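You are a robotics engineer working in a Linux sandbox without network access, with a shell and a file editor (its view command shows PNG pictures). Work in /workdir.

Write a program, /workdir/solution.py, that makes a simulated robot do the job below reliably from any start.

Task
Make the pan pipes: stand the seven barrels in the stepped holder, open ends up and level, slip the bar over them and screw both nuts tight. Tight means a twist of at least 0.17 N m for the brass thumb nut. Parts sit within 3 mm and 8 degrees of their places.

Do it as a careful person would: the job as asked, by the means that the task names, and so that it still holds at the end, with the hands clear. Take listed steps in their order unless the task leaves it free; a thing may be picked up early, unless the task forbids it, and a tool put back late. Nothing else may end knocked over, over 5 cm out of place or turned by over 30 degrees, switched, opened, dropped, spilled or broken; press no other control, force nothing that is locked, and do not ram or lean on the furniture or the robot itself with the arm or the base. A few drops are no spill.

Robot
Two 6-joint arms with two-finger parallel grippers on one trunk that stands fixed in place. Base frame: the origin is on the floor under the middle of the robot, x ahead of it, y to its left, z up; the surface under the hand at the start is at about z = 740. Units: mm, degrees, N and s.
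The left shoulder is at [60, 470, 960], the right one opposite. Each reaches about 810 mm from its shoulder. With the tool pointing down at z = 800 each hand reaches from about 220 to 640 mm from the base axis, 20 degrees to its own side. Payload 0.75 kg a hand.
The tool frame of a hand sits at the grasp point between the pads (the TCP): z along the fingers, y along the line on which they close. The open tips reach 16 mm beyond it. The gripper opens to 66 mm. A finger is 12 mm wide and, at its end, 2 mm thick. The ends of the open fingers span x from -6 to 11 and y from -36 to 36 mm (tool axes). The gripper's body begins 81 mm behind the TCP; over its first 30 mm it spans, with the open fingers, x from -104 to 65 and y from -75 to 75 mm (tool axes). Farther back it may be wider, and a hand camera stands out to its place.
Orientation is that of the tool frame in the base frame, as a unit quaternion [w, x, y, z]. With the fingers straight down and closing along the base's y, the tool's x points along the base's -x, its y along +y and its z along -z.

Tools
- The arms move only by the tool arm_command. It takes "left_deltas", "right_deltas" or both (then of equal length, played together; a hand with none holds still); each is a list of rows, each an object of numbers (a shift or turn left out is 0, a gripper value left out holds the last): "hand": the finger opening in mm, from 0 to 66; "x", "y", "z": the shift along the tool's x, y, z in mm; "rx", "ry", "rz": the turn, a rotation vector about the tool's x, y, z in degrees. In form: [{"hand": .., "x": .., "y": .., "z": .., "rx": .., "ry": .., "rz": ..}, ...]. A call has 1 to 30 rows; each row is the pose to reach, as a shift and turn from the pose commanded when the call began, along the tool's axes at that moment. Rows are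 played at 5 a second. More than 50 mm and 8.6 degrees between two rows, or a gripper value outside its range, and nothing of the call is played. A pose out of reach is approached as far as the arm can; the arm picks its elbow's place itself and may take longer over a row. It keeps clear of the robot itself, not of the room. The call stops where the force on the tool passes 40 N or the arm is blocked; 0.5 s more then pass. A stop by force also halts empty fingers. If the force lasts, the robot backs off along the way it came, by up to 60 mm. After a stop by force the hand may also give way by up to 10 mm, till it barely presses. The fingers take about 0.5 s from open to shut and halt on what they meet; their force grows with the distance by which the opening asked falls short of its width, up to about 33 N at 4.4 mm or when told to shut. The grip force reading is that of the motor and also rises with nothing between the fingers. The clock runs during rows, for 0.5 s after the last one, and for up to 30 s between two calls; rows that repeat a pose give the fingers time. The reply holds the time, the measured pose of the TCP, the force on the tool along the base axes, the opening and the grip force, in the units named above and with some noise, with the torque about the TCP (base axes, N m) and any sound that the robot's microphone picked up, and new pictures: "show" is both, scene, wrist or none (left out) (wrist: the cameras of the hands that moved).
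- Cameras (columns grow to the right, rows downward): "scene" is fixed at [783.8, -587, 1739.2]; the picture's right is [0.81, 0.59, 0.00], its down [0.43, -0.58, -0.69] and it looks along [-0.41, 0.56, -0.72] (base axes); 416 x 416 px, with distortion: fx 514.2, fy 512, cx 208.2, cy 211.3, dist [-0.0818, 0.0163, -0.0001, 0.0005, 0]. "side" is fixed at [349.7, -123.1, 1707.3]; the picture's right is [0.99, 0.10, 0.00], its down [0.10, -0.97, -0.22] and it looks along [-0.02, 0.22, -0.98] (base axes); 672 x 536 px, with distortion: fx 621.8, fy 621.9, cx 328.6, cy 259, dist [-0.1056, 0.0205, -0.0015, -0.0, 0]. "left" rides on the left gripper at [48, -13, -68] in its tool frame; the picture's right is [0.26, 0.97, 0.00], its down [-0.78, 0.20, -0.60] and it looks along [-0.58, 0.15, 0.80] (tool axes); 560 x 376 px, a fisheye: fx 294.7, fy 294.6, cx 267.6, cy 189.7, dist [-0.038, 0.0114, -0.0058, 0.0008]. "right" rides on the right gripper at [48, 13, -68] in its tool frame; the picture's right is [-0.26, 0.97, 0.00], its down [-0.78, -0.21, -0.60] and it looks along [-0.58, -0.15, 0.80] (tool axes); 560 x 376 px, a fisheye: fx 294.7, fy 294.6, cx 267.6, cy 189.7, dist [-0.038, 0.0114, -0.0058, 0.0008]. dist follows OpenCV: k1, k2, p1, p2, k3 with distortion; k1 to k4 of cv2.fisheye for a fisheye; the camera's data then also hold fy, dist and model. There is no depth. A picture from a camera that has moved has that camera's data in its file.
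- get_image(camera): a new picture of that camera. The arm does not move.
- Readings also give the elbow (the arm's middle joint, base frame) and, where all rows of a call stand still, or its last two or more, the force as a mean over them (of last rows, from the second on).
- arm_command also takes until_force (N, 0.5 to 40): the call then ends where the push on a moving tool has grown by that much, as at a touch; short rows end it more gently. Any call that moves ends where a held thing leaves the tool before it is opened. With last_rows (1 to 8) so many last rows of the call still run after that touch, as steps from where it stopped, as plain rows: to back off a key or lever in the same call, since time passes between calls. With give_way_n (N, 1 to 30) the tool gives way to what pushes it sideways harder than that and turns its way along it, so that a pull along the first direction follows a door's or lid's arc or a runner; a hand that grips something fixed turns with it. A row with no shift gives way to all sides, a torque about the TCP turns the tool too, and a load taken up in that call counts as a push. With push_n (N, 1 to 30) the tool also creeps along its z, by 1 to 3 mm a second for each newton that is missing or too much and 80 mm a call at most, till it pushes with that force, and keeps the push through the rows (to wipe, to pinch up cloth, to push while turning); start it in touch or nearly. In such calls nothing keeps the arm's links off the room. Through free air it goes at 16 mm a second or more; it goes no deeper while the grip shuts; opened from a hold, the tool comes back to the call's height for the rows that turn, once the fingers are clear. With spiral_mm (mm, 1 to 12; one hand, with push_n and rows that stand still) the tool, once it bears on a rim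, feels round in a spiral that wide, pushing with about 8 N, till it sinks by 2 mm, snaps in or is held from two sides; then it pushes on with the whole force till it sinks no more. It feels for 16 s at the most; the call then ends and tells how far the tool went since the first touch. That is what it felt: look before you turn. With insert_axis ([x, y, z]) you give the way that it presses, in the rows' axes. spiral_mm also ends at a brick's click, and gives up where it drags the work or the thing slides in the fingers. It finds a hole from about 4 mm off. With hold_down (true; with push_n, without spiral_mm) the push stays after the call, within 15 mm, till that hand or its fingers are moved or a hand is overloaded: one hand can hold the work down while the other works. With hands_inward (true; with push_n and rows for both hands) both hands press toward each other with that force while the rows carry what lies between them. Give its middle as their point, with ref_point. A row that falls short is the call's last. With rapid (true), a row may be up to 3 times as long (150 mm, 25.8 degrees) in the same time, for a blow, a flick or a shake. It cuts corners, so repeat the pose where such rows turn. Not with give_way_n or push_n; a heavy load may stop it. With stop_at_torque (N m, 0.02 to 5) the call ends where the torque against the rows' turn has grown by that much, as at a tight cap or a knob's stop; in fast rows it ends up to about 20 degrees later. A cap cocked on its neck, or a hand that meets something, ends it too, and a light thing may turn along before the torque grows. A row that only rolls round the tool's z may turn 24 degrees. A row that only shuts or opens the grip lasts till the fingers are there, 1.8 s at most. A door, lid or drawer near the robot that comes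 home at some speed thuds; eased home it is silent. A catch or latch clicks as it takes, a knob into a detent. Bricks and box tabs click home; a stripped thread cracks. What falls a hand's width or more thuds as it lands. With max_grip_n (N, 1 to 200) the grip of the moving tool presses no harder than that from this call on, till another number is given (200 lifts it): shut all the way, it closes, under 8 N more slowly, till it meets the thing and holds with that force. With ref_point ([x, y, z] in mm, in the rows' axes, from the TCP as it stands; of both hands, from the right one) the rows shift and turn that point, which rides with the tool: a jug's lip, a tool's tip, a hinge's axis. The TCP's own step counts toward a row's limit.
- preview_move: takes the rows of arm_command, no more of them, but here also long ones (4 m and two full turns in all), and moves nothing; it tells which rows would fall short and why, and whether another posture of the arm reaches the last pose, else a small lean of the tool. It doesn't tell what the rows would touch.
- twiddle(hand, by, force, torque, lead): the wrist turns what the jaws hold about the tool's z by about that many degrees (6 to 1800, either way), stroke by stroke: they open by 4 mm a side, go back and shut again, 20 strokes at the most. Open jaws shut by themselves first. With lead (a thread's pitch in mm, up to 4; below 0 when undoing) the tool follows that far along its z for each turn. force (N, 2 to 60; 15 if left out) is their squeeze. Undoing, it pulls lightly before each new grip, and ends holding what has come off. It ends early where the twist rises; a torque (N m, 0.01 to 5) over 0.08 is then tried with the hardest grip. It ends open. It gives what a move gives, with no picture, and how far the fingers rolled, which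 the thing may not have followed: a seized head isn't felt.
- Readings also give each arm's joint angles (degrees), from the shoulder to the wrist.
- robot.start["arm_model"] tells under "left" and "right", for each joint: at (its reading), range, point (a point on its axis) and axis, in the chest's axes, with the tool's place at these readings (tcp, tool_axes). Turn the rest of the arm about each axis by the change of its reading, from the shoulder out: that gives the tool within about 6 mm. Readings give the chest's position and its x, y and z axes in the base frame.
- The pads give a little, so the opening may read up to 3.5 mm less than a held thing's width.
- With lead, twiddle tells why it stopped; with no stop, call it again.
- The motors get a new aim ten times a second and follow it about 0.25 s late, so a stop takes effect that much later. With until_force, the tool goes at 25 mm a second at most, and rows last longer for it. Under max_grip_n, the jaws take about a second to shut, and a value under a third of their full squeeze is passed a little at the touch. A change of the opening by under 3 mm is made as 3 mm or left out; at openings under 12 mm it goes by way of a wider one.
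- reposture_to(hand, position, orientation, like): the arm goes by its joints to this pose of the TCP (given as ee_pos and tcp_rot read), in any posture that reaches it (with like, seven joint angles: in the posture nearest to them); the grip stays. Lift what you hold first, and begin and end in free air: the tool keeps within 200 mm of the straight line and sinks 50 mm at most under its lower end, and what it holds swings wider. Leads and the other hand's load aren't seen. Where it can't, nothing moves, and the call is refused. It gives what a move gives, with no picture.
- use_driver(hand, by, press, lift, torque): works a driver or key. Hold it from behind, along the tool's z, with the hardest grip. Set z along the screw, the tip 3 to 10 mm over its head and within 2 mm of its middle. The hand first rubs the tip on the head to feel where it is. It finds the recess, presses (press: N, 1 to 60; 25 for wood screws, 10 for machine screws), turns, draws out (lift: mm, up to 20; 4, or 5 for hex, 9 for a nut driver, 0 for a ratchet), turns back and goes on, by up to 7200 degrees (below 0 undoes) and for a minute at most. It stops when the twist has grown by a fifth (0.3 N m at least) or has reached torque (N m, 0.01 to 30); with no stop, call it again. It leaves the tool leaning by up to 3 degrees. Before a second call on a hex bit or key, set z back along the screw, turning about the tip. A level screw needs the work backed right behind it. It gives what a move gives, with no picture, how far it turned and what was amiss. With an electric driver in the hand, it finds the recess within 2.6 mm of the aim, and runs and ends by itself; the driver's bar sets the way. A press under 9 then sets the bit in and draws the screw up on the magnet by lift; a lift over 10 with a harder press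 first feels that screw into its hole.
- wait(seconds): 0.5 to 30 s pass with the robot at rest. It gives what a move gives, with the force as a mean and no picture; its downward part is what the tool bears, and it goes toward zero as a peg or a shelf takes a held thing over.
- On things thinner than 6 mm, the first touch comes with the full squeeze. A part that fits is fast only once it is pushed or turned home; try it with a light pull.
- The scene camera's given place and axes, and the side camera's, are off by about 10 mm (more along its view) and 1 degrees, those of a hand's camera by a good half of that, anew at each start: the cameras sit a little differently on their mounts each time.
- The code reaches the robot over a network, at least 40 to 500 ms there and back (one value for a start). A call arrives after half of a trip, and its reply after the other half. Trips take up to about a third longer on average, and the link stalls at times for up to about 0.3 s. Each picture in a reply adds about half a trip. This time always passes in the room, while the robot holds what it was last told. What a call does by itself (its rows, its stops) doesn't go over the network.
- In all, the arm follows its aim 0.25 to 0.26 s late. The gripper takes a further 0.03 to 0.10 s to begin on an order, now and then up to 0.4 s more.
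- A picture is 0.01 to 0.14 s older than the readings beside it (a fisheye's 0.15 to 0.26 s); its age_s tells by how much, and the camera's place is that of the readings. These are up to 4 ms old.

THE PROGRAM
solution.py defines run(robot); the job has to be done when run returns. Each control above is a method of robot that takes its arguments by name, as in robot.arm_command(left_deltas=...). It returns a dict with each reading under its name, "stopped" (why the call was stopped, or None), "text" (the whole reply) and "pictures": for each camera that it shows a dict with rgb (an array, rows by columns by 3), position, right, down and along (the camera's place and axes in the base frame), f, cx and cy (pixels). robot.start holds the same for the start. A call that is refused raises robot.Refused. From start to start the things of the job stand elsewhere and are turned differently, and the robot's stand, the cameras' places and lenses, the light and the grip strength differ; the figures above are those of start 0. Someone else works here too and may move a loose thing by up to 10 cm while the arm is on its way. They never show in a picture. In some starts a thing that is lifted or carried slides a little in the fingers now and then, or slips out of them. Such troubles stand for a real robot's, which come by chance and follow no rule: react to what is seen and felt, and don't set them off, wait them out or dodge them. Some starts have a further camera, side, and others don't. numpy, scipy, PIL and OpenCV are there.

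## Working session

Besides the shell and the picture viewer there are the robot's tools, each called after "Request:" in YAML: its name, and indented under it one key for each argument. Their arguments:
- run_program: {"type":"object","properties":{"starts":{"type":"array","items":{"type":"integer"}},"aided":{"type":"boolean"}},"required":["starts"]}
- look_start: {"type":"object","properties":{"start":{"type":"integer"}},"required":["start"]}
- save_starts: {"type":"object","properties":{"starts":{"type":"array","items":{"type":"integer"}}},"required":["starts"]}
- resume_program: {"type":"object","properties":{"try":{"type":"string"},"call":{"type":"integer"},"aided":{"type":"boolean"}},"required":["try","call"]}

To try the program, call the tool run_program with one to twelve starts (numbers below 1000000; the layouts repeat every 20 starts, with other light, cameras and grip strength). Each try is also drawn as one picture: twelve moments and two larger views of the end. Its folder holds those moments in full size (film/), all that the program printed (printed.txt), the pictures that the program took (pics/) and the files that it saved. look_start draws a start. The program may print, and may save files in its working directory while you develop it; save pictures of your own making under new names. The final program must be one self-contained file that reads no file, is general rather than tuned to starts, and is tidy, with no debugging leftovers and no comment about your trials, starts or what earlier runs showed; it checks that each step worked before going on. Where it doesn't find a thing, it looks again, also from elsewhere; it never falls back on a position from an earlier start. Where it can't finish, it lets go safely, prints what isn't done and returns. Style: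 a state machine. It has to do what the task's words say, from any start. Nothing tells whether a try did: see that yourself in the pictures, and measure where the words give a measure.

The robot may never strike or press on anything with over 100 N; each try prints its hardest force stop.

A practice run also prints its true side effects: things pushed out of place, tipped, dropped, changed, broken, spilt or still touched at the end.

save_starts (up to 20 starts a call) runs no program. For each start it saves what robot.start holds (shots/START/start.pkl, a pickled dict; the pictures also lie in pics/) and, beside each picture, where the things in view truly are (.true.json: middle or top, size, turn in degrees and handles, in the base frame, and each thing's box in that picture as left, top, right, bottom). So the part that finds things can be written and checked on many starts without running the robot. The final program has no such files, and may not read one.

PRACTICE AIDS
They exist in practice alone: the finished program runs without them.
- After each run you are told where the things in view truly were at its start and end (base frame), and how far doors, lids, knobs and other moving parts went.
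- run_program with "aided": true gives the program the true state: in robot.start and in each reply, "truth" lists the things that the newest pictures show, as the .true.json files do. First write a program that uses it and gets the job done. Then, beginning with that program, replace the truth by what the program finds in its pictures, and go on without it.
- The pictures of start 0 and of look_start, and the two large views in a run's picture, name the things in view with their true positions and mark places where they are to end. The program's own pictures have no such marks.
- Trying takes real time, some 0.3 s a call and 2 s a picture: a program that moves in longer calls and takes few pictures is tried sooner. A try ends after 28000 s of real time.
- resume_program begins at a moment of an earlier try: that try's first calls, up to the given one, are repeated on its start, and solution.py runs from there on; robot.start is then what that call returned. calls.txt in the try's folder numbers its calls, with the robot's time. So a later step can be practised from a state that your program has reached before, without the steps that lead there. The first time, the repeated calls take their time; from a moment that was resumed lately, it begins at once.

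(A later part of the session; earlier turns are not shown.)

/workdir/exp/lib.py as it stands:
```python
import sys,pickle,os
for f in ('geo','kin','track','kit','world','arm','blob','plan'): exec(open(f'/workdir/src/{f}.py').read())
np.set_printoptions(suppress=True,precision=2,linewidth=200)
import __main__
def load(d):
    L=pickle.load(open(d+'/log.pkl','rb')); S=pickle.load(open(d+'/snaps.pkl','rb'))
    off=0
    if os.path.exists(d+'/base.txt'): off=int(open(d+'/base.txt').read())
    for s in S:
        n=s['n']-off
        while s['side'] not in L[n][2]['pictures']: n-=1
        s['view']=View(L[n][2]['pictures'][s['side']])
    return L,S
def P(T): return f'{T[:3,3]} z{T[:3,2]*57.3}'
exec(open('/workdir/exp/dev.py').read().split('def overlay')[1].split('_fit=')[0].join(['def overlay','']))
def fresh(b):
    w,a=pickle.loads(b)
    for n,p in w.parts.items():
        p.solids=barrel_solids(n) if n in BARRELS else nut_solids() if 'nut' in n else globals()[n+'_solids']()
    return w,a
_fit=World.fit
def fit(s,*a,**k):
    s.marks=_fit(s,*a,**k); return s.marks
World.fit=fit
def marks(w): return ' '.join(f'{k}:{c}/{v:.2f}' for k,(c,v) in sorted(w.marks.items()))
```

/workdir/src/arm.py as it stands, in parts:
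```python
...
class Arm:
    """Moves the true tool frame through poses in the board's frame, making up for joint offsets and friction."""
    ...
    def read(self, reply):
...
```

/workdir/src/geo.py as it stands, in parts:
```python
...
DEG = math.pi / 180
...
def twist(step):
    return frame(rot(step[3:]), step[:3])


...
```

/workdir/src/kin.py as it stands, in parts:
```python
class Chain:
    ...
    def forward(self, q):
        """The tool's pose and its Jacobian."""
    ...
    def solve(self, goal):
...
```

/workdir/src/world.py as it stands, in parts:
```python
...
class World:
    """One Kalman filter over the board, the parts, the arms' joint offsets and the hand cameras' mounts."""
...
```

Request:
run_program:
  starts: [3,0,2,4]
  aided: true

```text
start 3: the program ran to its end; ended at 3155 s after 912 calls; force stops 0; side effects: none; picture: runs/025_start3/film.png
truly, at the start (base frame, mm): red felt pen barrel middle [408.0, 205.0, 806.0], turned -90.0 degrees; orange felt pen barrel middle [348.0, -145.0, 800.0], turned -90.0 degrees; yellow felt pen barrel middle [408.0, -115.0, 794.0], turned -90.0 degrees; green felt pen barrel middle [408.0, 265.0, 792.0], turned -90.0 degrees; blue felt pen barrel middle [288.0, 175.0, 788.0], turned -90.0 degrees; purple felt pen barrel middle [348.0, 235.0, 784.0], turned -90.0 degrees; pink felt pen barrel middle [408.0, -175.0, 780.0], turned -90.0 degrees; slotted brown bar middle [298.0, 25.0, 763.0], turned -90.0 degrees; brass thumb nut middle [300.0, 236.0, 758.0], turned -54.0 degrees; brass thumb nut middle [285.0, -249.0, 747.0], turned 85.0 degrees; stepped pipe holder middle [393.0, 45.0, 806.0], turned -90.0 degrees; pan pipes kit board middle [348.0, 45.0, 758.0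], turned -90.0 degrees
truly, at the end (base frame, mm): red felt pen barrel middle [388.0, 102.0, 814.0], turned -103.0 degrees; orange felt pen barrel middle [388.0, 85.0, 820.0], turned 170.0 degrees; yellow felt pen barrel middle [389.0, 68.0, 826.0], turned -161.0 degrees; green felt pen barrel middle [389.0, 51.0, 828.0], turned -74.0 degrees; blue felt pen barrel middle [390.0, 34.0, 832.0], turned 16.0 degrees; purple felt pen barrel middle [390.0, 17.0, 836.0], turned -104.0 degrees; pink felt pen barrel middle [391.0, 0.0, 840.0], turned -115.0 degrees; slotted brown bar middle [390.0, 51.0, 846.0], turned -88.0 degrees; brass thumb nut middle [392.0, -37.0, 861.0], turned 129.0 degrees; brass thumb nut middle [387.0, 139.0, 857.0], turned 172.0 degrees; orange t-shirt middle [650.0, -442.0, 765.0], its own corners (two of the hem, then the upper outer ends) [[662.0, -528.0, 746.0], [667.0, -453.0, 746.0], [752.0, -388.0, 745.0], [566.0, -497.0, 745.0]], the middle of its top edge [681.0, -354.0, 749.0], 22% lying open; white washing tub middle [655.0, -447.0, 780.0], turned 0.0 degrees
.  -0.1] fingers:118/0.98  
      resting 1.1s spot [ 214.9 -540.4   36. ] pose [ 216.9 -524.4    0. ] z[ 0.   0.  57.3] match 0.50
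== pick right nut call 885 t 3041 real 2942
  look 888 r th1 az120 d [ 0. -0. -0.] [ 0. -0. -0.] fingers:118/0.73 right nut:88/0.01 REFUTED {'right nut'} | est-true [ 172.9 -442.4 -114. ] tilt 0/0
      recheck right nut gain 0.024 match 0.40 d [-4.   8.5  0. ] 0.0deg [ 216.9 -524.4    0. ] z[ 0.   0.  57.3]
right nut: it is not where it should be
== recover right nut call 888 t 3060 real 2969
== search right nut call 889 t 3062 real 2978
  look 891 r th-2 az120 d [-0.5  0.9 -0. ] [ 0.1 -0.1  0. ] board:296/0.61 fingers:118/1.00 holder:16/0.69  
  look 892 r th1 az120 d [0.  0.4 0.2] [ 0.  -0.1  0.3] board:204/0.57 fingers:118/1.00 holder:2/0.50  
  look 895 r th16 az-75 d [-0.2  0.2  0. ] [ 0.  -0.1 -0.1] fingers:118/0.97  
  look 896 r th16 az15 d [ 0.  0. -0.] [-0.  0.  0.] fingers:118/0.97  
      resting 1.1s spot [ 211.6 -514.7    8. ] pose [ 211.1 -526.7    0. ] z[ 0.   0.  57.3] match 0.48
== pick right nut call 896 t 3088 real 3007
  look 898 r th-2 az29 d [-0.  0. -0.] [-0.  0.  0.] fingers:118/0.52 right nut:81/0.00 REFUTED {'right nut'} | est-true [ 167.1 -444.7 -114. ] tilt 0/0
      recheck right nut gain 0.025 match 0.23 d [-4. -2.  0.] 0.0deg [ 211.1 -526.7    0. ] z[ 0.   0.  57.3]
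right nut: it is not where it should be
== recover right nut call 898 t 3098 real 3022
== search right nut call 899 t 3099 real 3031
  look 901 r th1 az30 d [-0.2  0.1 -0.3] [-0.   0.1  0.2] board:11/0.64 fingers:118/0.97  
  look 902 r th-1 az46 d [ 0.  0. -0.] [ 0. -0. -0.] board:21/0.14 fingers:118/1.00 REFUTED {'board'} 
  look 905 r th15 az-75 d [-0.  0. -0.] [-0.  0. -0.] fingers:118/1.00  
  look 907 r th15 az105 d [-1.   0.1 -0.4] [-0.1  0.3 -0.1] bar:28/0.61 board:129/0.69 fingers:117/0.85 holder:15/0.60  
      resting 1.1s spot [ 235.2 -463.4    5. ] pose [ 235.2 -474.4   14. ] z[  0.    0.  -57.3] match 0.59
== pick right nut call 907 t 3128 real 3059
  look 910 r th40 az60 d [ 0.2 -0.1 -0.1] [-0. -0. -0.] fingers:118/0.70  | est-true [ 191.2 -392.4 -114. ] tilt 180/0
      recheck right nut gain 0.188 match 0.34 d [  3.5 -20.    0. ] 0.0deg [ 235.2 -474.4   14. ] z[  0.    0.  -57.3]
right nut: it is not where it should be
== give_up right nut call 910 t 3144 real 3084
== leave right nut call 910 t 3144 real 3084
Not done: right nut
END t 3154.5 calls 912 troubles {'yellow': 1, 'left nut': 4, 'right nut': 14} real 3099

start 0: the program ran to its end; ended at 1849 s after 767 calls; force stops 0; side effects: none; picture: runs/025_start0/film.png
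truly, at the start (base frame, mm): red felt pen barrel middle [458.0, 255.0, 806.0], turned -90.0 degrees; orange felt pen barrel middle [398.0, -95.0, 800.0], turned -90.0 degrees; yellow felt pen barrel middle [458.0, -65.0, 794.0], turned -90.0 degrees; green felt pen barrel middle [458.0, 315.0, 792.0], turned -90.0 degrees; blue felt pen barrel middle [338.0, 225.0, 788.0], turned -90.0 degrees; purple felt pen barrel middle [398.0, 285.0, 784.0], turned -90.0 degrees; pink felt pen barrel middle [458.0, -125.0, 780.0], turned -90.0 degrees; slotted brown bar middle [348.0, 75.0, 763.0], turned -90.0 degrees; brass thumb nut middle [492.0, 296.0, 758.0], turned 108.0 degrees; brass thumb nut middle [305.0, -178.0, 753.0], turned 2.0 degrees; stepped pipe holder middle [443.0, 95.0, 806.0], turned -90.0 degrees; pan pipes kit board middle [398.0, 95.0, 758.0], turned -90.0 degrees
truly, at the end (base frame, mm): red felt pen barrel middle [443.0, 146.0, 814.0], turned -45.0 degrees; orange felt pen barrel middle [443.0, 129.0, 820.0], turned -136.0 degrees; yellow felt pen barrel middle [443.0, 112.0, 826.0], turned -135.0 degrees; green felt pen barrel middle [443.0, 95.0, 828.0], turned 135.0 degrees; blue felt pen barrel middle [443.0, 78.0, 832.0], turned 45.0 degrees; purple felt pen barrel middle [443.0, 61.0, 836.0], turned -105.0 degrees; pink felt pen barrel middle [443.0, 44.0, 840.0], turned -105.0 degrees; slotted brown bar middle [443.0, 94.0, 846.0], turned -90.0 degrees; brass thumb nut middle [443.0, 183.0, 857.0], turned -112.0 degrees; brass thumb nut middle [443.0, 7.0, 857.0], turned -116.0 degrees
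-0.1] board:402/0.91 fingers:110/0.99 holder:28/0.86 left nut:19/0.68  
  look 735 l th3 az-15 d [ 0.2 -0.2 -0.2] [ 0.  -0.   0.1] board:260/0.85 fingers:110/1.00 holder:52/0.83  
  look 737 r th15 az29 d [ 0.5 -0.4  0.1] [ 0.  -0.  -0.2] board:115/0.97 fingers:108/1.00 holder:26/0.73 right nut:2/0.50  
  look 738 r th1 az61 d [ 0.2 -0.4 -0. ] [-0.1 -0.1  0.1] board:380/0.76 fingers:105/0.90 holder:46/0.78 left nut:9/0.67  
  look 740 l th15 az-15 d [-0.2  0.   0.1] [-0.   0.1 -0. ] fingers:115/1.00  
  look 741 l th-1 az1 d [ 0.  0. -0.] [-0. -0. -0.] fingers:115/1.00  
  look 742 l th-15 az-0 d [-0.4 -0.3 -0.2] [-0.   0.   0.1] board:177/0.66 fingers:113/0.95 holder:26/0.92  
  look 744 r th1 az31 d [ 0.3  0.2 -0.3] [ 0.   0.  -0.1] board:135/0.83 fingers:103/0.94  
  look 745 r th-14 az45 d [ 0.1 -0.5  0. ] [-0.1 -0.1 -0. ] board:201/0.72 fingers:108/0.87 holder:14/0.79  
  look 747 l th-17 az30 d [0.  0.2 0. ] [ 0.  0. -0.] board:32/0.06 fingers:115/1.00 REFUTED {'board'} 
  look 750 r th-30 az165 d [0.3 0.6 1.2] [ 0.2 -0.2 -0.3] board:14/0.86 fingers:108/1.00  
  look 753 l th14 az16 d [ 0.  0. -0.] [-0. -0. -0.] fingers:115/1.00  
green: it is nowhere to be seen
== recover green call 753 t 1844 real 1810
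green: 66.1 is not a number from 0 to 66
== recover green call 753 t 1844 real 1810
green: 66.1 is not a number from 0 to 66
== recover green call 753 t 1844 real 1810
green: 66.1 is not a number from 0 to 66
== recover green call 753 t 1844 real 1810
green: 66.1 is not a number from 0 to 66
== recover green call 753 t 1844 real 1810
green: 66.1 is not a number from 0 to 66
== recover green call 753 t 1844 real 1810
green: 66.1 is not a number from 0 to 66
== recover green call 753 t 1844 real 1810
green: 66.1 is not a number from 0 to 66
== recover green call 753 t 1844 real 1810
green: 66.1 is not a number from 0 to 66
== recover green call 753 t 1844 real 1810
green: 66.1 is not a number from 0 to 66
== recover green call 753 t 1844 real 1810
green: 66.1 is not a number from 0 to 66
== recover green call 753 t 1844 real 1810
green: 66.1 is not a number from 0 to 66
== recover green call 753 t 1844 real 1810
green: 66.1 is not a number from 0 to 66
== recover green call 753 t 1844 real 1810
green: 66.1 is not a number from 0 to 66
== give_up green call 753 t 1844 real 1810
== leave green call 753 t 1844 real 1810
Not done: green
END t 1849.0 calls 754 troubles {'orange': 1, 'pink': 2, 'bar': 1, 'left nut': 2, 'right nut': 2, 'green': 14} real 1813

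start 2: the program ran to its end; ended at 4247 s after 1346 calls; force stops 1, the hardest at 40 N; side effects: none; picture: runs/025_start2/film.png
truly, at the start (base frame, mm): red felt pen barrel middle [508.0, 205.0, 806.0], turned -90.0 degrees; orange felt pen barrel middle [448.0, -145.0, 800.0], turned -90.0 degrees; yellow felt pen barrel middle [508.0, -115.0, 794.0], turned -90.0 degrees; green felt pen barrel middle [508.0, 265.0, 792.0], turned -90.0 degrees; blue felt pen barrel middle [388.0, 175.0, 788.0], turned -90.0 degrees; purple felt pen barrel middle [448.0, 235.0, 784.0], turned -90.0 degrees; pink felt pen barrel middle [508.0, -175.0, 780.0], turned -90.0 degrees; slotted brown bar middle [398.0, 25.0, 763.0], turned -90.0 degrees; brass thumb nut middle [409.0, 233.0, 758.0], turned 81.0 degrees; brass thumb nut middle [502.0, -275.0, 747.0], turned 123.0 degrees; stepped pipe holder middle [493.0, 45.0, 806.0], turned -90.0 degrees; pan pipes kit board middle [448.0, 45.0, 758.0], turned -90.0 degrees
truly, at the end (base frame, mm): red felt pen barrel middle [489.0, 100.0, 814.0], turned 46.0 degrees; orange felt pen barrel middle [490.0, 83.0, 820.0], turned -104.0 degrees; yellow felt pen barrel middle [489.0, 66.0, 826.0], turned -104.0 degrees; green felt pen barrel middle [490.0, 49.0, 828.0], turned -44.0 degrees; blue felt pen barrel middle [490.0, 32.0, 832.0], turned -74.0 degrees; purple felt pen barrel middle [490.0, 15.0, 836.0], turned -74.0 degrees; pink felt pen barrel middle [491.0, -2.0, 840.0], turned -104.0 degrees; slotted brown bar middle [490.0, 48.0, 846.0], turned -89.0 degrees; brass thumb nut middle [489.0, 137.0, 857.0], turned -147.0 degrees; brass thumb nut middle [491.0, -39.0, 857.0], turned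 -167.0 degrees
'holder'} 
  look 1301 l th-29 az105 d [-1.1  0.6 -0.4] [ 0.2  0.2 -0.2] board:397/0.90 fingers:131/0.99 holder:124/0.69  
  look 1302 l th-29 az90 d [ 1.1 -0.9  0.6] [-0.3 -0.2  0.2] bar:132/0.55 board:363/0.88 fingers:129/0.95 holder:41/0.07 REFUTED {'holder'} 
  look 1303 l th-29 az122 d [-0.1 -0.4 -0.4] [ 0.1 -0.1 -0.1] bar:54/0.57 board:428/0.77 fingers:132/0.80 holder:58/0.71  
  look 1306 r th-1 az46 d [ 1.7 -0.9  1. ] [ 0.1 -0.3 -0.1] board:353/0.96 fingers:116/0.98 holder:19/0.74  
  look 1308 l th-2 az-61 d [ 0.7  0.7 -0.1] [-0.2 -0.  -0.1] bar:42/0.69 board:480/0.77 fingers:129/0.88 holder:78/0.77  
  look 1310 r th29 az31 d [-0.8  0.2 -0.4] [-0.   0.2  0.1] board:42/0.98 fingers:122/1.00  
  look 1313 r th-29 az-164 d [ 1.  -0.7  0.1] [-0.1 -0.1  0.1] board:133/0.98 fingers:122/1.00  
  look 1318 l th46 az-75 d [-0.2 -0.2  1. ] [ 0.  -0.   0.1] bar:23/0.52 board:112/0.68 fingers:135/0.96 holder:11/0.91  
      resting 4.4s spot [ 269. -191.    8.] pose [44.7  0.1 47.1] z[-0.4 -0.1 57.3] match 0.00
  look 1320 l th-29 az179 d [ 0.2 -1.  -0. ] [-0.1 -0.  -0.1] board:230/0.78 fingers:132/1.00 holder:29/0.83  
  look 1323 r th14 az31 d [0.4 0.1 0.6] [ 0.1 -0.1 -0.2] board:140/0.99 fingers:121/1.00 holder:31/0.84  
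  look 1325 l th-3 az-77 d [-0.   1.2 -0.2] [ 0.1  0.1 -0.1] board:397/0.75 fingers:129/1.00  
  look 1327 r th-1 az31 d [-0.2  0.4 -0. ] [ 0.1  0.  -0. ] board:224/0.82 fingers:117/0.96  
  look 1329 l th-17 az-46 d [0.6 0.5 0.6] [ 0.  -0.2  0.1] board:357/0.76 fingers:131/0.73 holder:17/0.82  
  look 1331 r th-4 az61 d [-0.  -0.3 -0.4] [-0.1  0.   0.1] board:284/0.71 fingers:119/0.82 holder:21/0.90  
  look 1333 r th-29 az-179 d [-0.3  1.  -1.8] [-0.   0.1  0. ] board:89/0.82 fingers:121/1.00  
  look 1336 l th1 az-17 d [-1.3 -1.9 -1.5] [-0.   0.4 -0.2] board:45/0.69 fingers:132/0.99  
  look 1337 l th-15 az-14 d [ 0.3  0.2 -0.1] [ 0. -0.  0.] board:57/0.47 fingers:132/0.99 REFUTED {'board'} 
  look 1339 r th-13 az16 d [1.3 0.8 1.3] [ 0.2 -0.3  0.5] board:11/0.91 fingers:121/1.00  
  look 1341 l th-16 az14 d [2.3 0.6 1.6] [ 0.1 -0.5  0.1] board:9/0.67 fingers:132/0.99  
  look 1343 r th13 az0 d [ 0.  -0.1 -0.1] [-0.  0. -0.] fingers:121/0.96  
  look 1345 l th15 az16 d [-0.2  0.  -0.2] [ 0.  0. -0.] fingers:132/1.00  
green: it is nowhere to be seen
== give_up green call 1345 t 4242 real 3699
== leave green call 1345 t 4242 real 3699
Not done: green
END t 4246.6 calls 1346 troubles {'left nut': 8, 'right nut': 5, 'green': 14} real 3702

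start 4: the program ran to its end; ended at 3256 s after 1065 calls; force stops 3, the hardest at 40 N; side effects: none; picture: runs/025_start4/film.png
truly, at the start (base frame, mm): red felt pen barrel middle [458.0, 305.0, 806.0], turned -90.0 degrees; orange felt pen barrel middle [398.0, -45.0, 800.0], turned -90.0 degrees; yellow felt pen barrel middle [458.0, -15.0, 794.0], turned -90.0 degrees; green felt pen barrel middle [458.0, 365.0, 792.0], turned -90.0 degrees; blue felt pen barrel middle [338.0, 275.0, 788.0], turned -90.0 degrees; purple felt pen barrel middle [398.0, 335.0, 784.0], turned -90.0 degrees; pink felt pen barrel middle [458.0, -75.0, 780.0], turned -90.0 degrees; slotted brown bar middle [348.0, 125.0, 763.0], turned -90.0 degrees; brass thumb nut middle [328.0, 345.0, 758.0], turned 90.0 degrees; brass thumb nut middle [378.0, -152.0, 747.0], turned -64.0 degrees; stepped pipe holder middle [443.0, 145.0, 806.0], turned -90.0 degrees; pan pipes kit board middle [398.0, 145.0, 758.0], turned -90.0 degrees
truly, at the end (base frame, mm): red felt pen barrel middle [438.0, 200.0, 814.0], turned -14.0 degrees; orange felt pen barrel middle [438.0, 182.0, 820.0], turned 45.0 degrees; yellow felt pen barrel middle [439.0, 166.0, 826.0], turned 15.0 degrees; green felt pen barrel middle [439.0, 149.0, 828.0], turned 76.0 degrees; blue felt pen barrel middle [439.0, 132.0, 832.0], turned -44.0 degrees; purple felt pen barrel middle [440.0, 115.0, 836.0], turned 166.0 degrees; pink felt pen barrel middle [440.0, 98.0, 840.0], turned -104.0 degrees; slotted brown bar middle [439.0, 149.0, 846.0], turned -89.0 degrees; brass thumb nut middle [437.0, 237.0, 857.0], turned -78.0 degrees; brass thumb nut middle [441.0, 61.0, 857.0], turned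 178.0 degrees; stepped pipe holder middle [439.0, 149.0, 806.0], turned -89.0 degrees
s:117/0.91 holder:42/0.57  
      resting 3.8s spot [153.5 -41.7   8. ] pose [44.6 -0.5 46.9] z[-0.5  0.1 57.3] match 0.00
  look 1038 l th-1 az-76 d [-0.1  0.5  0.1] [ 0.1  0.1 -0.1] board:280/0.93 fingers:125/0.96 holder:86/0.52  
  look 1039 l th-1 az-76 d [-0.2 -0.3 -0.2] [-0.  0. -0.] bar:83/0.70 board:267/0.95 fingers:109/0.99 holder:12/0.00 right nut:33/0.64 REFUTED {'holder'} 
  look 1040 l th1 az-75 d [ 0.1  0.2 -0.3] [ 0.  -0.1 -0. ] board:396/0.92 fingers:125/1.00 holder:72/0.82  
  look 1041 l th-2 az-75 d [-0.3 -0.1  0.8] [-0. -0.  0.] board:259/0.93 fingers:126/0.97 holder:44/0.61  
  look 1042 l th-14 az-59 d [ 0.3  0.4 -0.8] [ 0.  0. -0.] board:336/0.93 fingers:124/0.99 holder:70/0.90 right nut:2/0.50  
  look 1043 l th-13 az-43 d [ 0.2 -0.4 -0.3] [ 0.  -0.1 -0. ] board:279/0.90 fingers:123/1.00 holder:46/0.80  
  look 1045 r th1 az61 d [-0.8 -2.3 -0.3] [0.1 0.  0.1] board:273/0.93 fingers:118/1.00 holder:41/0.83  
  look 1047 l th15 az-16 d [-0.3  0.   0.2] [-0.  0.  0.] fingers:126/1.00  
  look 1048 l th-29 az1 d [ 0.7 -2.2 -0.2] [-0.3 -0.1 -0. ] board:246/0.87 fingers:123/0.98  
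  look 1050 r th-1 az60 d [-0.5 -0.1 -0.3] [0.1 0.  0. ] board:380/0.75 fingers:119/0.96 holder:43/0.81  
  look 1052 r th-29 az-135 d [-3.6  2.4 -1.4] [-0.   0.4  0.4] bar:1/0.00 board:99/0.59 fingers:119/0.87 holder:10/0.10  
  look 1053 r th-30 az-135 d [-1.1 -0.4 -2.3] [-0.2  0.3  0.1] board:102/0.58 fingers:121/0.66 holder:5/0.20  
  look 1056 l th1 az16 d [-0.4  1.   0.2] [0.1 0.  0. ] fingers:126/1.00  
  look 1058 r th-15 az46 d [1.8 2.6 3.1] [ 0.6 -0.5 -0. ] board:153/0.64 fingers:121/0.88 holder:1/0.00  
  look 1059 r th14 az15 d [-0.  -0.2 -0.3] [-0.1  0.  -0. ] fingers:121/0.96  
  look 1060 r th-15 az15 d [ 0. -0. -0.] [ 0. -0. -0.] fingers:121/1.00  
  look 1062 l th-2 az41 d [ 0. -0. -0.] [-0. -0. -0.] fingers:126/1.00  
green: it is nowhere to be seen
== recover green call 1062 t 3250 real 2940
== search green call 1063 t 3251 real 2941
   !stopped 1064 stopped in row 2 (left hand): the force on the tool passed its limit at 40 N (the readings are from after the stop); the
green: stopped in row 2 (left hand): the force on the tool passed its limit at 40 N (the readings are from after the stop); the commanded pose is now the measured one
== give_up green call 1064 t 3252 real 2942
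== leave green call 1064 t 3252 real 2942
Not done: green
END t 3255.9 calls 1065 troubles {'green': 14, 'purple': 2, 'pink': 1, 'left nut': 6, 'right nut': 4} real 2944
```

```bash
cd /workdir; cat > tmp/sum.sh <<'E'
#!/bin/bash
# short trace
for r in "$@"; do echo "#### $r"; grep -v '^  look\|^      \|^== \(recover\|carry\|insert\|stroke\|pick\|search\|reach\)' runs/$r/printed.txt | cut -c1-150 | uniq -c | sed 's/^ *//' ; done
E
chmod +x tmp/sum.sh; tmp/sum.sh 025_start3 025_start0 025_start2 025_start4 | grep -v "is not a number" | head -150
```

```text
#### 025_start3
1 == survey None call 0 t 0 real 0
1 yellow: it would not line up
1    !stopped 284 stopped in row 5 (right hand): the held thing left the tool; the commanded pose is now the measured one
1 left nut: stopped in row 5 (right hand): the held thing left the tool; the commanded pose is now the measured one
1 left nut: it slipped out
1    !stopped 390 stopped in row 20 (left hand): the held thing left the tool; the commanded pose is now the measured one
1 left nut: stopped in row 20 (left hand): the held thing left the tool; the commanded pose is now the measured one
1    !stopped 400 stopped in row 3 (left hand): the torque grew by the amount asked; the commanded pose is now the measured one
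1    !stopped 409 stopped in row 14 (left hand): the torque grew by the amount asked; the commanded pose is now the measured one
1    !stopped 418 stopped in row 3 (left hand): the torque grew by the amount asked; the commanded pose is now the measured one
1    !stopped 426 stopped in row 4 (left hand): the torque grew by the amount asked; the commanded pose is now the measured one
1    !stopped 434 stopped in row 3 (left hand): the torque grew by the amount asked; the commanded pose is now the measured one
1 left nut: the fingers did not get round it
1    !stopped 452 stopped in row 3 (left hand): the torque grew by the amount asked; the commanded pose is now the measured one
1 right nut: it is not in its seat
13 right nut: it is not where it should be
1 == give_up right nut call 910 t 3144 real 3084
1 == leave right nut call 910 t 3144 real 3084
1 Not done: right nut
1 END t 3154.5 calls 912 troubles {'yellow': 1, 'left nut': 4, 'right nut': 14} real 3099
#### 025_start0
1 == survey None call 0 t 0 real 0
1 orange: it is not where it should be
1 pink: it did not go in
1 pink: it would not line up
1 bar: it would not line up
1    !stopped 405 stopped in row 6 (left hand): the torque grew by the amount asked; the commanded pose is now the measured one
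1    !stopped 412 stopped in row 11 (left hand): the held thing left the tool; the commanded pose is now the measured one
1 left nut: stopped in row 11 (left hand): the held thing left the tool; the commanded pose is now the measured one
1 left nut: the fingers did not get round it
1    !stopped 434 stopped in row 3 (left hand): the torque grew by the amount asked; the commanded pose is now the measured one
1 == lay right nut call 472 t 1138 real 1167
1 right nut: it is not where it should be
1 right nut: the fingers did not get round it
1    !stopped 708 stopped in row 6 (left hand): the torque grew by the amount asked; the commanded pose is now the measured one
1 == inspect None call 723 t 1716 real 1703
1 green: it is nowhere to be seen
1 == give_up green call 753 t 1844 real 1810
1 == leave green call 753 t 1844 real 1810
1 Not done: green
1 END t 1849.0 calls 754 troubles {'orange': 1, 'pink': 2, 'bar': 1, 'left nut': 2, 'right nut': 2, 'green': 14} real 1813
#### 025_start2
1 == survey None call 0 t 0 real 0
1    !stopped 343 stopped in row 11 (left hand): the held thing left the tool; the commanded pose is now the measured one
1 left nut: stopped in row 11 (left hand): the held thing left the tool; the commanded pose is now the measured one
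1 left nut: the fingers did not get round it
1    !stopped 363 stopped in row 19 (left hand): the held thing left the tool; the commanded pose is now the measured one
1 left nut: stopped in row 19 (left hand): the held thing left the tool; the commanded pose is now the measured one
1    !stopped 374 stopped in row 4 (left hand): the torque grew by the amount asked; the commanded pose is now the measured one
1    !stopped 391 stopped in row 17 (left hand): the torque grew by the amount asked; the commanded pose is now the measured one
1    !stopped 407 stopped in row 5 (left hand): the torque grew by the amount asked; the commanded pose is now the measured one
1    !stopped 415 stopped in row 11 (left hand): the held thing left the tool; the commanded pose is now the measured one
1 left nut: stopped in row 11 (left hand): the held thing left the tool; the commanded pose is now the measured one
1    !stopped 427 stopped in row 22 (left hand): the held thing left the tool; the commanded pose is now the measured one
1 left nut: stopped in row 22 (left hand): the held thing left the tool; the commanded pose is now the measured one
1 left nut: the fingers did not get round it
1    !stopped 447 stopped in row 14 (left hand): the held thing left the tool; the commanded pose is now the measured one
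1 left nut: stopped in row 14 (left hand): the held thing left the tool; the commanded pose is now the measured one
1 left nut: the fingers did not get round it
1    !stopped 471 stopped in row 14 (left hand): the torque grew by the amount asked; the commanded pose is now the measured one
1 right nut: the fingers did not get round it
2 right nut: the fingers missed it
1    !stopped 808 stopped in row 10 (left hand): the arm was blocked (hand on something outside); the commanded pose is now the measured o
1 right nut: stopped in row 10 (left hand): the arm was blocked (hand on something outside); the commanded pose is now the measured one
1 right nut: the fingers did not get round it
1    !stopped 846 stopped in row 4 (right hand): the torque grew by the amount asked; the commanded pose is now the measured one
1 == inspect None call 857 t 2137 real 2059
5 green: it is nowhere to be seen
1    !stopped 1064 stopped in row 7 (left hand): the arm was blocked; the commanded pose is now the measured one
1 green: stopped in row 7 (left hand): the arm was blocked; the commanded pose is now the measured one
3 green: it is nowhere to be seen
1    !stopped 1201 stopped in row 9 (left hand): the force on the tool passed its limit at 40 N (the readings are from after the stop); the
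1 green: stopped in row 9 (left hand): the force on the tool passed its limit at 40 N (the readings are from after the stop); the commanded pose is now 
4 green: it is nowhere to be seen
1 == give_up green call 1345 t 4242 real 3699
1 == leave green call 1345 t 4242 real 3699
1 Not done: green
1 END t 4246.6 calls 1346 troubles {'left nut': 8, 'right nut': 5, 'green': 14} real 3702
#### 025_start4
1 == survey None call 0 t 0 real 0
2 green: it would not line up
2 purple: the fingers did not get round it
1 pink: the fingers did not get round it
1    !stopped 407 stopped in row 19 (left hand): the held thing left the tool; the commanded pose is now the measured one
1 left nut: stopped in row 19 (left hand): the held thing left the tool; the commanded pose is now the measured one
2 left nut: the fingers did not get round it
1    !stopped 438 stopped in row 14 (left hand): the held thing left the tool; the commanded pose is now the measured one
1 left nut: stopped in row 14 (left hand): the held thing left the tool; the commanded pose is now the measured one
1    !stopped 447 stopped in row 22 (left hand): the held thing left the tool; the commanded pose is now the measured one
1 left nut: stopped in row 22 (left hand): the held thing left the tool; the commanded pose is now the measured one
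1    !stopped 461 stopped in row 20 (left hand): the held thing left the tool; the commanded pose is now the measured one
1 left nut: stopped in row 20 (left hand): the held thing left the tool; the commanded pose is now the measured one
1    !stopped 471 stopped in row 3 (left hand): the torque grew by the amount asked; the commanded pose is now the measured one
1 right nut: the fingers did not get round it
1 right nut: it slid in the fingers
1 == lay right nut call 532 t 1269 real 1239
1    !stopped 658 stopped in row 12 (left hand): the torque grew by the amount asked; the commanded pose is now the measured one
1 right nut: the fingers did not get round it
1    !stopped 678 stopped in row 3 (left hand): the held thing left the tool; the commanded pose is now the measured one
1 right nut: stopped in row 3 (left hand): the held thing left the tool; the commanded pose is now the measured one
1    !stopped 690 stopped in row 7 (left hand): the torque grew by the amount asked; the commanded pose is now the measured one
1 == inspect None call 701 t 1729 real 1698
3 green: it is nowhere to be seen
1    !stopped 846 stopped in row 6 (left hand): the force on the tool passed its limit at 40 N (the readings are from after the stop); the
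1 green: stopped in row 6 (left hand): the force on the tool passed its limit at 40 N (the readings are from after the stop); the commanded pose is now 
5 green: it is nowhere to be seen
1    !stopped 1024 stopped in row 7 (left hand): the force on the tool passed its limit at 40 N (the readings are from after the stop); the
1 green: stopped in row 7 (left hand): the force on the tool passed its limit at 40 N (the readings are from after the stop); the commanded pose is now 
1 green: it is nowhere to be seen
1    !stopped 1064 stopped in row 2 (left hand): the force on the tool passed its limit at 40 N (the readings are from after the stop); the
1 green: stopped in row 2 (left hand): the force on the tool passed its limit at 40 N (the readings are from after the stop); the commanded pose is now 
1 == give_up green call 1064 t 3252 real 2942
1 == leave green call 1064 t 3252 real 2942
1 Not done: green
1 END t 3255.9 calls 1065 troubles {'green': 14, 'purple': 2, 'pink': 1, 'left nut': 6, 'right nut': 4} real 2944
```

```bash
cd /workdir; ls runs/025_start4 | grep -v jpg; awk '/== reach_nut left nut/{f=1} f{print; n++} n>75{exit}' runs/025_start4/printed.txt | cut -c1-210
```

```text
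calls.txt
film
film.png
log.pkl
pics
printed.txt
snaps.pkl
solution.py
states.pkl
== reach_nut left nut call 335 t 731 real 728
== stroke left nut call 337 t 745 real 737
  look 337 l th-0 az136 d [ 0.  -0.2  0.1] [-0.2 -0.   0.1] bar:115/0.67 board:390/0.93 fingers:129/0.98 holder:84/0.85 left nut:81/0.99  | est-true [ 0.7 -0.5 -0.1] tilt 0/0
      recheck left nut gain 0.000 match 0.78 d [0. 0. 0.] 0.0deg [ 45.7  87.5 115.9] z[-0.  -0.  57.3]
      descend 341 ok (1.3 0.6 12) (0.5 -0.5 5|1) (1.2 -1.1 1|0) (0.6 1.0 1|-1)
      stroke end torque 0.07 height 5.1 th-1 az172
== stroke left nut call 348 t 779 real 768
  look 348 l th-1 az136 d [ 0.2  0.  -0.1] [ 0.   0.1 -0.1] bar:124/0.61 board:406/0.94 fingers:126/0.98 holder:77/0.83 left nut:72/0.97  | est-true [ 0.5 -0.5  0.4] tilt 0/0
      recheck left nut gain 0.003 match 0.74 d [0.  0.  1.5] 0.0deg [ 45.5  87.5 115.4] z[-0.  -0.  57.3]
      descend 352 ok (-4.3 0.0 11) (-0.7 1.1 3|2) (-1.1 -0.5 -1|2) (0.0 1.1 -1|1)
      stroke end torque 0.07 height 4.7 th-2 az172
== stroke left nut call 359 t 812 real 798
  look 359 l th-2 az136 d [ 0.1 -0.1 -0.2] [-0.   0.1 -0. ] bar:124/0.66 board:407/0.93 fingers:125/0.99 holder:76/0.88 left nut:71/0.93  | est-true [ 0.6 -0.7  0.4] tilt 0/0
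      recheck left nut gain 0.005 match 0.74 d [0. 0. 1.] 0.0deg [ 45.6  87.3 114.4] z[ 0.  -0.  57.3]
      descend 362 ok (-2.5 0.1 12) (-1.2 -0.6 4|2) (0.2 0.3 1|3)
      stroke end torque 0.12 height 3.7 th-1 az172
== stroke left nut call 369 t 846 real 835
  look 369 l th-2 az136 d [-0.8  0.   0.4] [ 0.1 -0.2  0. ] bar:114/0.67 board:401/0.94 fingers:129/0.99 holder:64/0.89 left nut:72/0.93  | est-true [ 0.4 -0.6  0.6] tilt 0/0
      recheck left nut gain 0.003 match 0.74 d [0.  0.  1.5] 0.0deg [ 45.4  87.4 113.6] z[ 0.   0.  57.3]
      descend 374 ok (-2.6 0.7 11) (-1.2 -1.8 2|2) (0.1 2.2 -1|2) (-1.7 -0.9 -1|1) (-0.0 1.1 -2|2)
      stroke end torque 0.08 height 3.0 th-1 az172
== stroke left nut call 381 t 880 real 867
  look 381 l th-2 az136 d [ 0.8  0.2 -0.1] [ 0.   0.2 -0. ] bar:122/0.69 board:395/0.94 fingers:130/0.99 holder:77/0.81 left nut:71/0.92  | est-true [ 0.7 -0.8  0.9] tilt 0/0
      recheck left nut gain 0.007 match 0.75 d [0.  0.  1.5] 0.0deg [ 45.7  87.2 112.9] z[ 0.  -0.  57.3]
      descend 384 ok (-1.0 1.0 12) (-0.5 0.5 5|2) (-0.2 0.2 0|2)
      stroke end torque 0.11 height 2.2 th-1 az172
== stroke left nut call 391 t 912 real 904
  look 391 l th-2 az136 d [-0.4 -0.3  0.2] [-0.1 -0.2  0. ] bar:118/0.64 board:405/0.95 fingers:129/0.99 holder:66/0.92 left nut:71/0.94  | est-true [ 0.4 -0.8  1.1] tilt 0/0
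      recheck left nut gain 0.002 match 0.76 d [0.  0.  0.5] 0.0deg [ 45.4  87.2 112.1] z[ 0.  -0.  57.3]
      descend 394 ok (-2.4 -0.0 11) (-0.7 -0.6 5|2) (-0.0 0.6 -2|1)
      stroke end torque 0.13 height 1.4 th-1 az172
== stroke left nut call 401 t 944 real 938
  look 401 l th-2 az136 d [ 0.  -0.  -0.1] [ 0.1  0.  -0.1] board:394/0.95 fingers:130/0.99 holder:69/0.84 left nut:72/0.99  | est-true [ 0.6 -0.9  1.3] tilt 0/0
      recheck left nut gain 0.006 match 0.77 d [0.  0.  0.5] 0.0deg [ 45.6  87.1 111.3] z[ 0.   0.  57.3]
      descend 404 ok (-2.2 2.2 11) (-0.1 1.3 5|2) (-0.2 0.7 -2|1)
   !stopped 407 stopped in row 19 (left hand): the held thing left the tool; the commanded pose is now the measured one
left nut: stopped in row 19 (left hand): the held thing left the tool; the commanded pose is now the measured one
== recover left nut call 407 t 965 real 965
      stroke end torque 0.00 height 1.5 th-3 az172
== reach_nut left nut call 408 t 966 real 966
== stroke left nut call 412 t 982 real 976
  look 412 l th-1 az135 d [ 4.  -2.5  0.4] [-0.2 -0.2 -0.8] bar:117/0.68 board:387/0.92 fingers:130/1.00 holder:70/0.87 left nut:75/0.92  | est-true [ 1.7 -1.7  1.7] tilt 0/0
      recheck left nut gain 0.005 match 0.74 d [0.  0.  0.5] 0.0deg [ 45.7  87.3 111.7] z[-0.   0.  57.3]
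      descend 419 FAIL (-3.3 2.6 5) (-1.9 0.9 -4|1) (-2.0 1.0 -5|1) (-1.2 0.5 -5|6) (-1.2 0.5 -5|8) (-1.2 0.4 -5|11) (-1.2 0.4 -5|8)
left nut: the fingers did not get round it
== recover left nut call 419 t 992 real 985
      stroke end torque -0.05 height 1.8 th1 az136
== reach_nut left nut call 420 t 993 real 987
== stroke left nut call 423 t 997 real 992
  look 423 l th0 az136 d [-0.3 -0.1 -0.1] [ 0.1 -0.  -0.1] board:397/0.92 fingers:127/0.99 holder:91/0.78 left nut:81/0.99  | est-true [ 1.6 -1.7  1.5] tilt 0/0
      recheck left nut gain 0.002 match 0.77 d [0.  0.  0.5] 0.0deg [ 45.6  87.3 111.5] z[-0.   0.  57.3]
      descend 430 FAIL (-3.2 2.0 8) (-1.6 0.6 -3|2) (-1.7 0.6 -3|1) (-2.2 0.7 -4|2) (-1.4 0.4 -5|3) (-1.4 0.4 -5|3) (-1.3 0.3 -5|3)
left nut: the fingers did not get round it
== recover left nut call 430 t 1006 real 1002
      stroke end torque -0.04 height 1.6 th1 az136
== reach_nut left nut call 431 t 1007 real 1003
== stroke left nut call 434 t 1011 real 1008
  look 434 l th1 az136 d [0.1 0.2 0.2] [ 0.  -0.1 -0. ] board:404/0.95 fingers:129/0.99 holder:84/0.80 left nut:83/0.96  | est-true [ 1.3 -1.5  1.2] tilt 0/0
      recheck left nut gain 0.003 match 0.76 d [0. 0. 1.] 0.0deg [ 45.3  87.5 111.2] z[ 0.   0.  57.3]
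      descend 436 ok (-3.5 1.6 6) (-1.0 0.2 -4|1)
   !stopped 438 stopped in row 14 (left hand): the held thing left the tool; the commanded pose is now the measured one
left nut: stopped in row 14 (left hand): the held thing left the tool; the commanded pose is now the measured one
== recover left nut call 438 t 1022 real 1025
      stroke end torque -0.04 height 1.3 th-0 az35
== reach_nut left nut call 439 t 1023 real 1027
== stroke left nut call 442 t 1032 real 1035
  look 442 l th1 az136 d [-0.4 -0.1 -0.1] [-0.1 -0.  -0. ] board:393/0.91 fingers:129/0.99 holder:78/0.82 left nut:87/0.95  | est-true [ 1.3 -1.7  0.9] tilt 0/0
      recheck left nut gain 0.000 match 0.79 d [0. 0. 0.] 0.0deg [ 45.3  87.3 110.9] z[ 0.   0.  57.3]
      descend 445 ok (-1.9 1.7 6) (-1.8 1.5 -4|1) (-0.3 0.6 -4|4)
   !stopped 447 stopped in row 22 (left hand): the held thing left the tool; the commanded pose is now the measured one
left nut: stopped in row 22 (left hand): the held thing left the tool; the commanded pose is now the measured one
== recover left nut call 447 t 1048 real 1054
      stroke end torque -0.02 height 0.9 th2 az-29
== reach_nut left nut call 448 t 1049 real 1056
== stroke left nut call 452 t 1061 real 1064
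  look 452 l th1 az137 d [ 0.4 -1.   0.6] [ 0.2 -0.1 -0.2] board:396/0.91 fingers:128/0.99 holder:78/0.83 left nut:83/0.99  | est-true [ 1.3 -1.5  1.1] tilt 0/0
```

```bash
cd /workdir; cat > tmp/k1.py <<'E'
exec(open('/workdir/exp/lib.py').read())
class R: pass
for run in sys.argv[1:]:
    L=pickle.load(open(f'runs/{run}/log.pkl','rb')); r=R(); r.start=L[0][2]; w=World()
    for side in ('left','right'):
        a=Arm(r,w,side); X=[];Y=[];Q=[]
        for n,(name,k,o) in enumerate(L):
            if name!='arm_command' or side+'_deltas' not in k: continue
            if o['stopped']: break
            row=k[side+'_deltas'][-1]; a.aim=a.aim@twist(np.array([row[x] for x in ('x','y','z','rx','ry','rz')])*[1,1,1,DEG,DEG,DEG]); a.read(o)
            J=a.chain.forward(a.q)[1]; tau=J.T@np.r_[np.array(o[side+'_force'])/1000,o[side+'_moment']]
            X.append((a.chain.solve(a.aim)-a.q)/DEG); Y.append(tau); Q.append(a.q)
        X=np.array(X);Y=np.array(Y); out=[]
        for j in range(6):
            p=np.polyfit(X[:,j],Y[:,j],1); res=(Y[:,j]-np.polyval(p,X[:,j]))/p[0]; out.append(f'K{p[0]:.2f} o{-p[1]/p[0]:.2f} r{res.std():.2f} d{np.diff(res).std()/1.41:.2f} s{X[:,j].std():.2f}')
        print(run,side,len(X),' | '.join(out))
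E
python3 tmp/k1.py 025_start0 025_start2 025_start3 025_start4
```

```text
025_start0 left 322 K-0.63 o-0.02 r0.48 d0.47 s0.31 | K-0.70 o-0.42 r1.29 d1.13 s0.68 | K-1.88 o0.23 r0.61 d0.55 s0.47 | K-0.05 o0.51 r2.65 d2.38 s0.25 | K-0.37 o-0.23 r2.64 d2.25 s0.29 | K-0.12 o0.01 r0.36 d0.32 s0.36
025_start0 right 185 K-0.47 o0.05 r0.97 d0.82 s0.35 | K-0.50 o-0.53 r2.55 d1.95 s0.76 | K-0.63 o0.41 r2.39 d2.13 s0.82 | K-0.03 o0.39 r4.31 d3.70 s0.50 | K-0.18 o0.46 r6.73 d6.01 s0.51 | K-0.05 o0.25 r0.69 d0.66 s0.56
025_start2 left 234 K-0.68 o-0.00 r0.52 d0.48 s0.28 | K-0.80 o-0.56 r1.22 d1.12 s0.71 | K-1.66 o0.35 r0.80 d0.69 s0.48 | K0.02 o-1.42 r9.60 d8.47 s0.26 | K-0.50 o-0.15 r2.31 d1.94 s0.30 | K-0.10 o0.14 r0.41 d0.34 s0.41
025_start2 right 422 K-0.51 o-0.23 r0.97 d0.87 s0.27 | K0.04 o6.32 r35.71 d27.91 s0.89 | K-2.15 o0.02 r0.70 d0.62 s0.66 | K0.00 o-1.65 r32.21 d30.79 s0.34 | K0.99 o0.08 r1.85 d1.53 s0.39 | K-0.10 o0.22 r0.45 d0.40 s0.41
025_start3 left 222 K-0.60 o-0.04 r0.47 d0.43 s0.32 | K-0.69 o-0.27 r1.17 d1.10 s0.67 | K-1.53 o0.30 r0.79 d0.78 s0.47 | K-0.07 o0.66 r1.69 d1.53 s0.31 | K-0.80 o-0.03 r1.21 d1.11 s0.34 | K-0.09 o0.07 r0.42 d0.42 s0.34
025_start3 right 116 K-0.78 o0.14 r0.48 d0.44 s0.37 | K-0.66 o-0.55 r1.28 d1.04 s0.57 | K-1.13 o0.32 r1.09 d1.00 s0.57 | K-0.04 o1.43 r5.89 d4.31 s0.43 | K-0.34 o-0.09 r2.77 d2.32 s0.36 | K-0.08 o0.05 r0.56 d0.45 s0.40
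025_start4 left 378 K-0.70 o-0.03 r0.41 d0.39 s0.29 | K-0.74 o-0.57 r1.01 d0.86 s0.67 | K-1.76 o0.38 r0.56 d0.49 s0.42 | K-0.02 o-0.47 r6.02 d5.40 s0.28 | K-0.28 o-0.08 r2.93 d2.49 s0.26 | K-0.12 o-0.03 r0.32 d0.27 s0.34
025_start4 right 195 K-0.30 o0.09 r1.32 d1.15 s0.38 | K-0.70 o-0.09 r1.81 d1.28 s0.63 | K-1.28 o-0.77 r1.10 d1.08 s0.70 | K-0.08 o-0.62 r1.84 d1.81 s0.42 | K-0.71 o0.73 r1.57 d1.60 s0.48 | K-0.04 o0.49 r1.23 d1.14 s0.53
```

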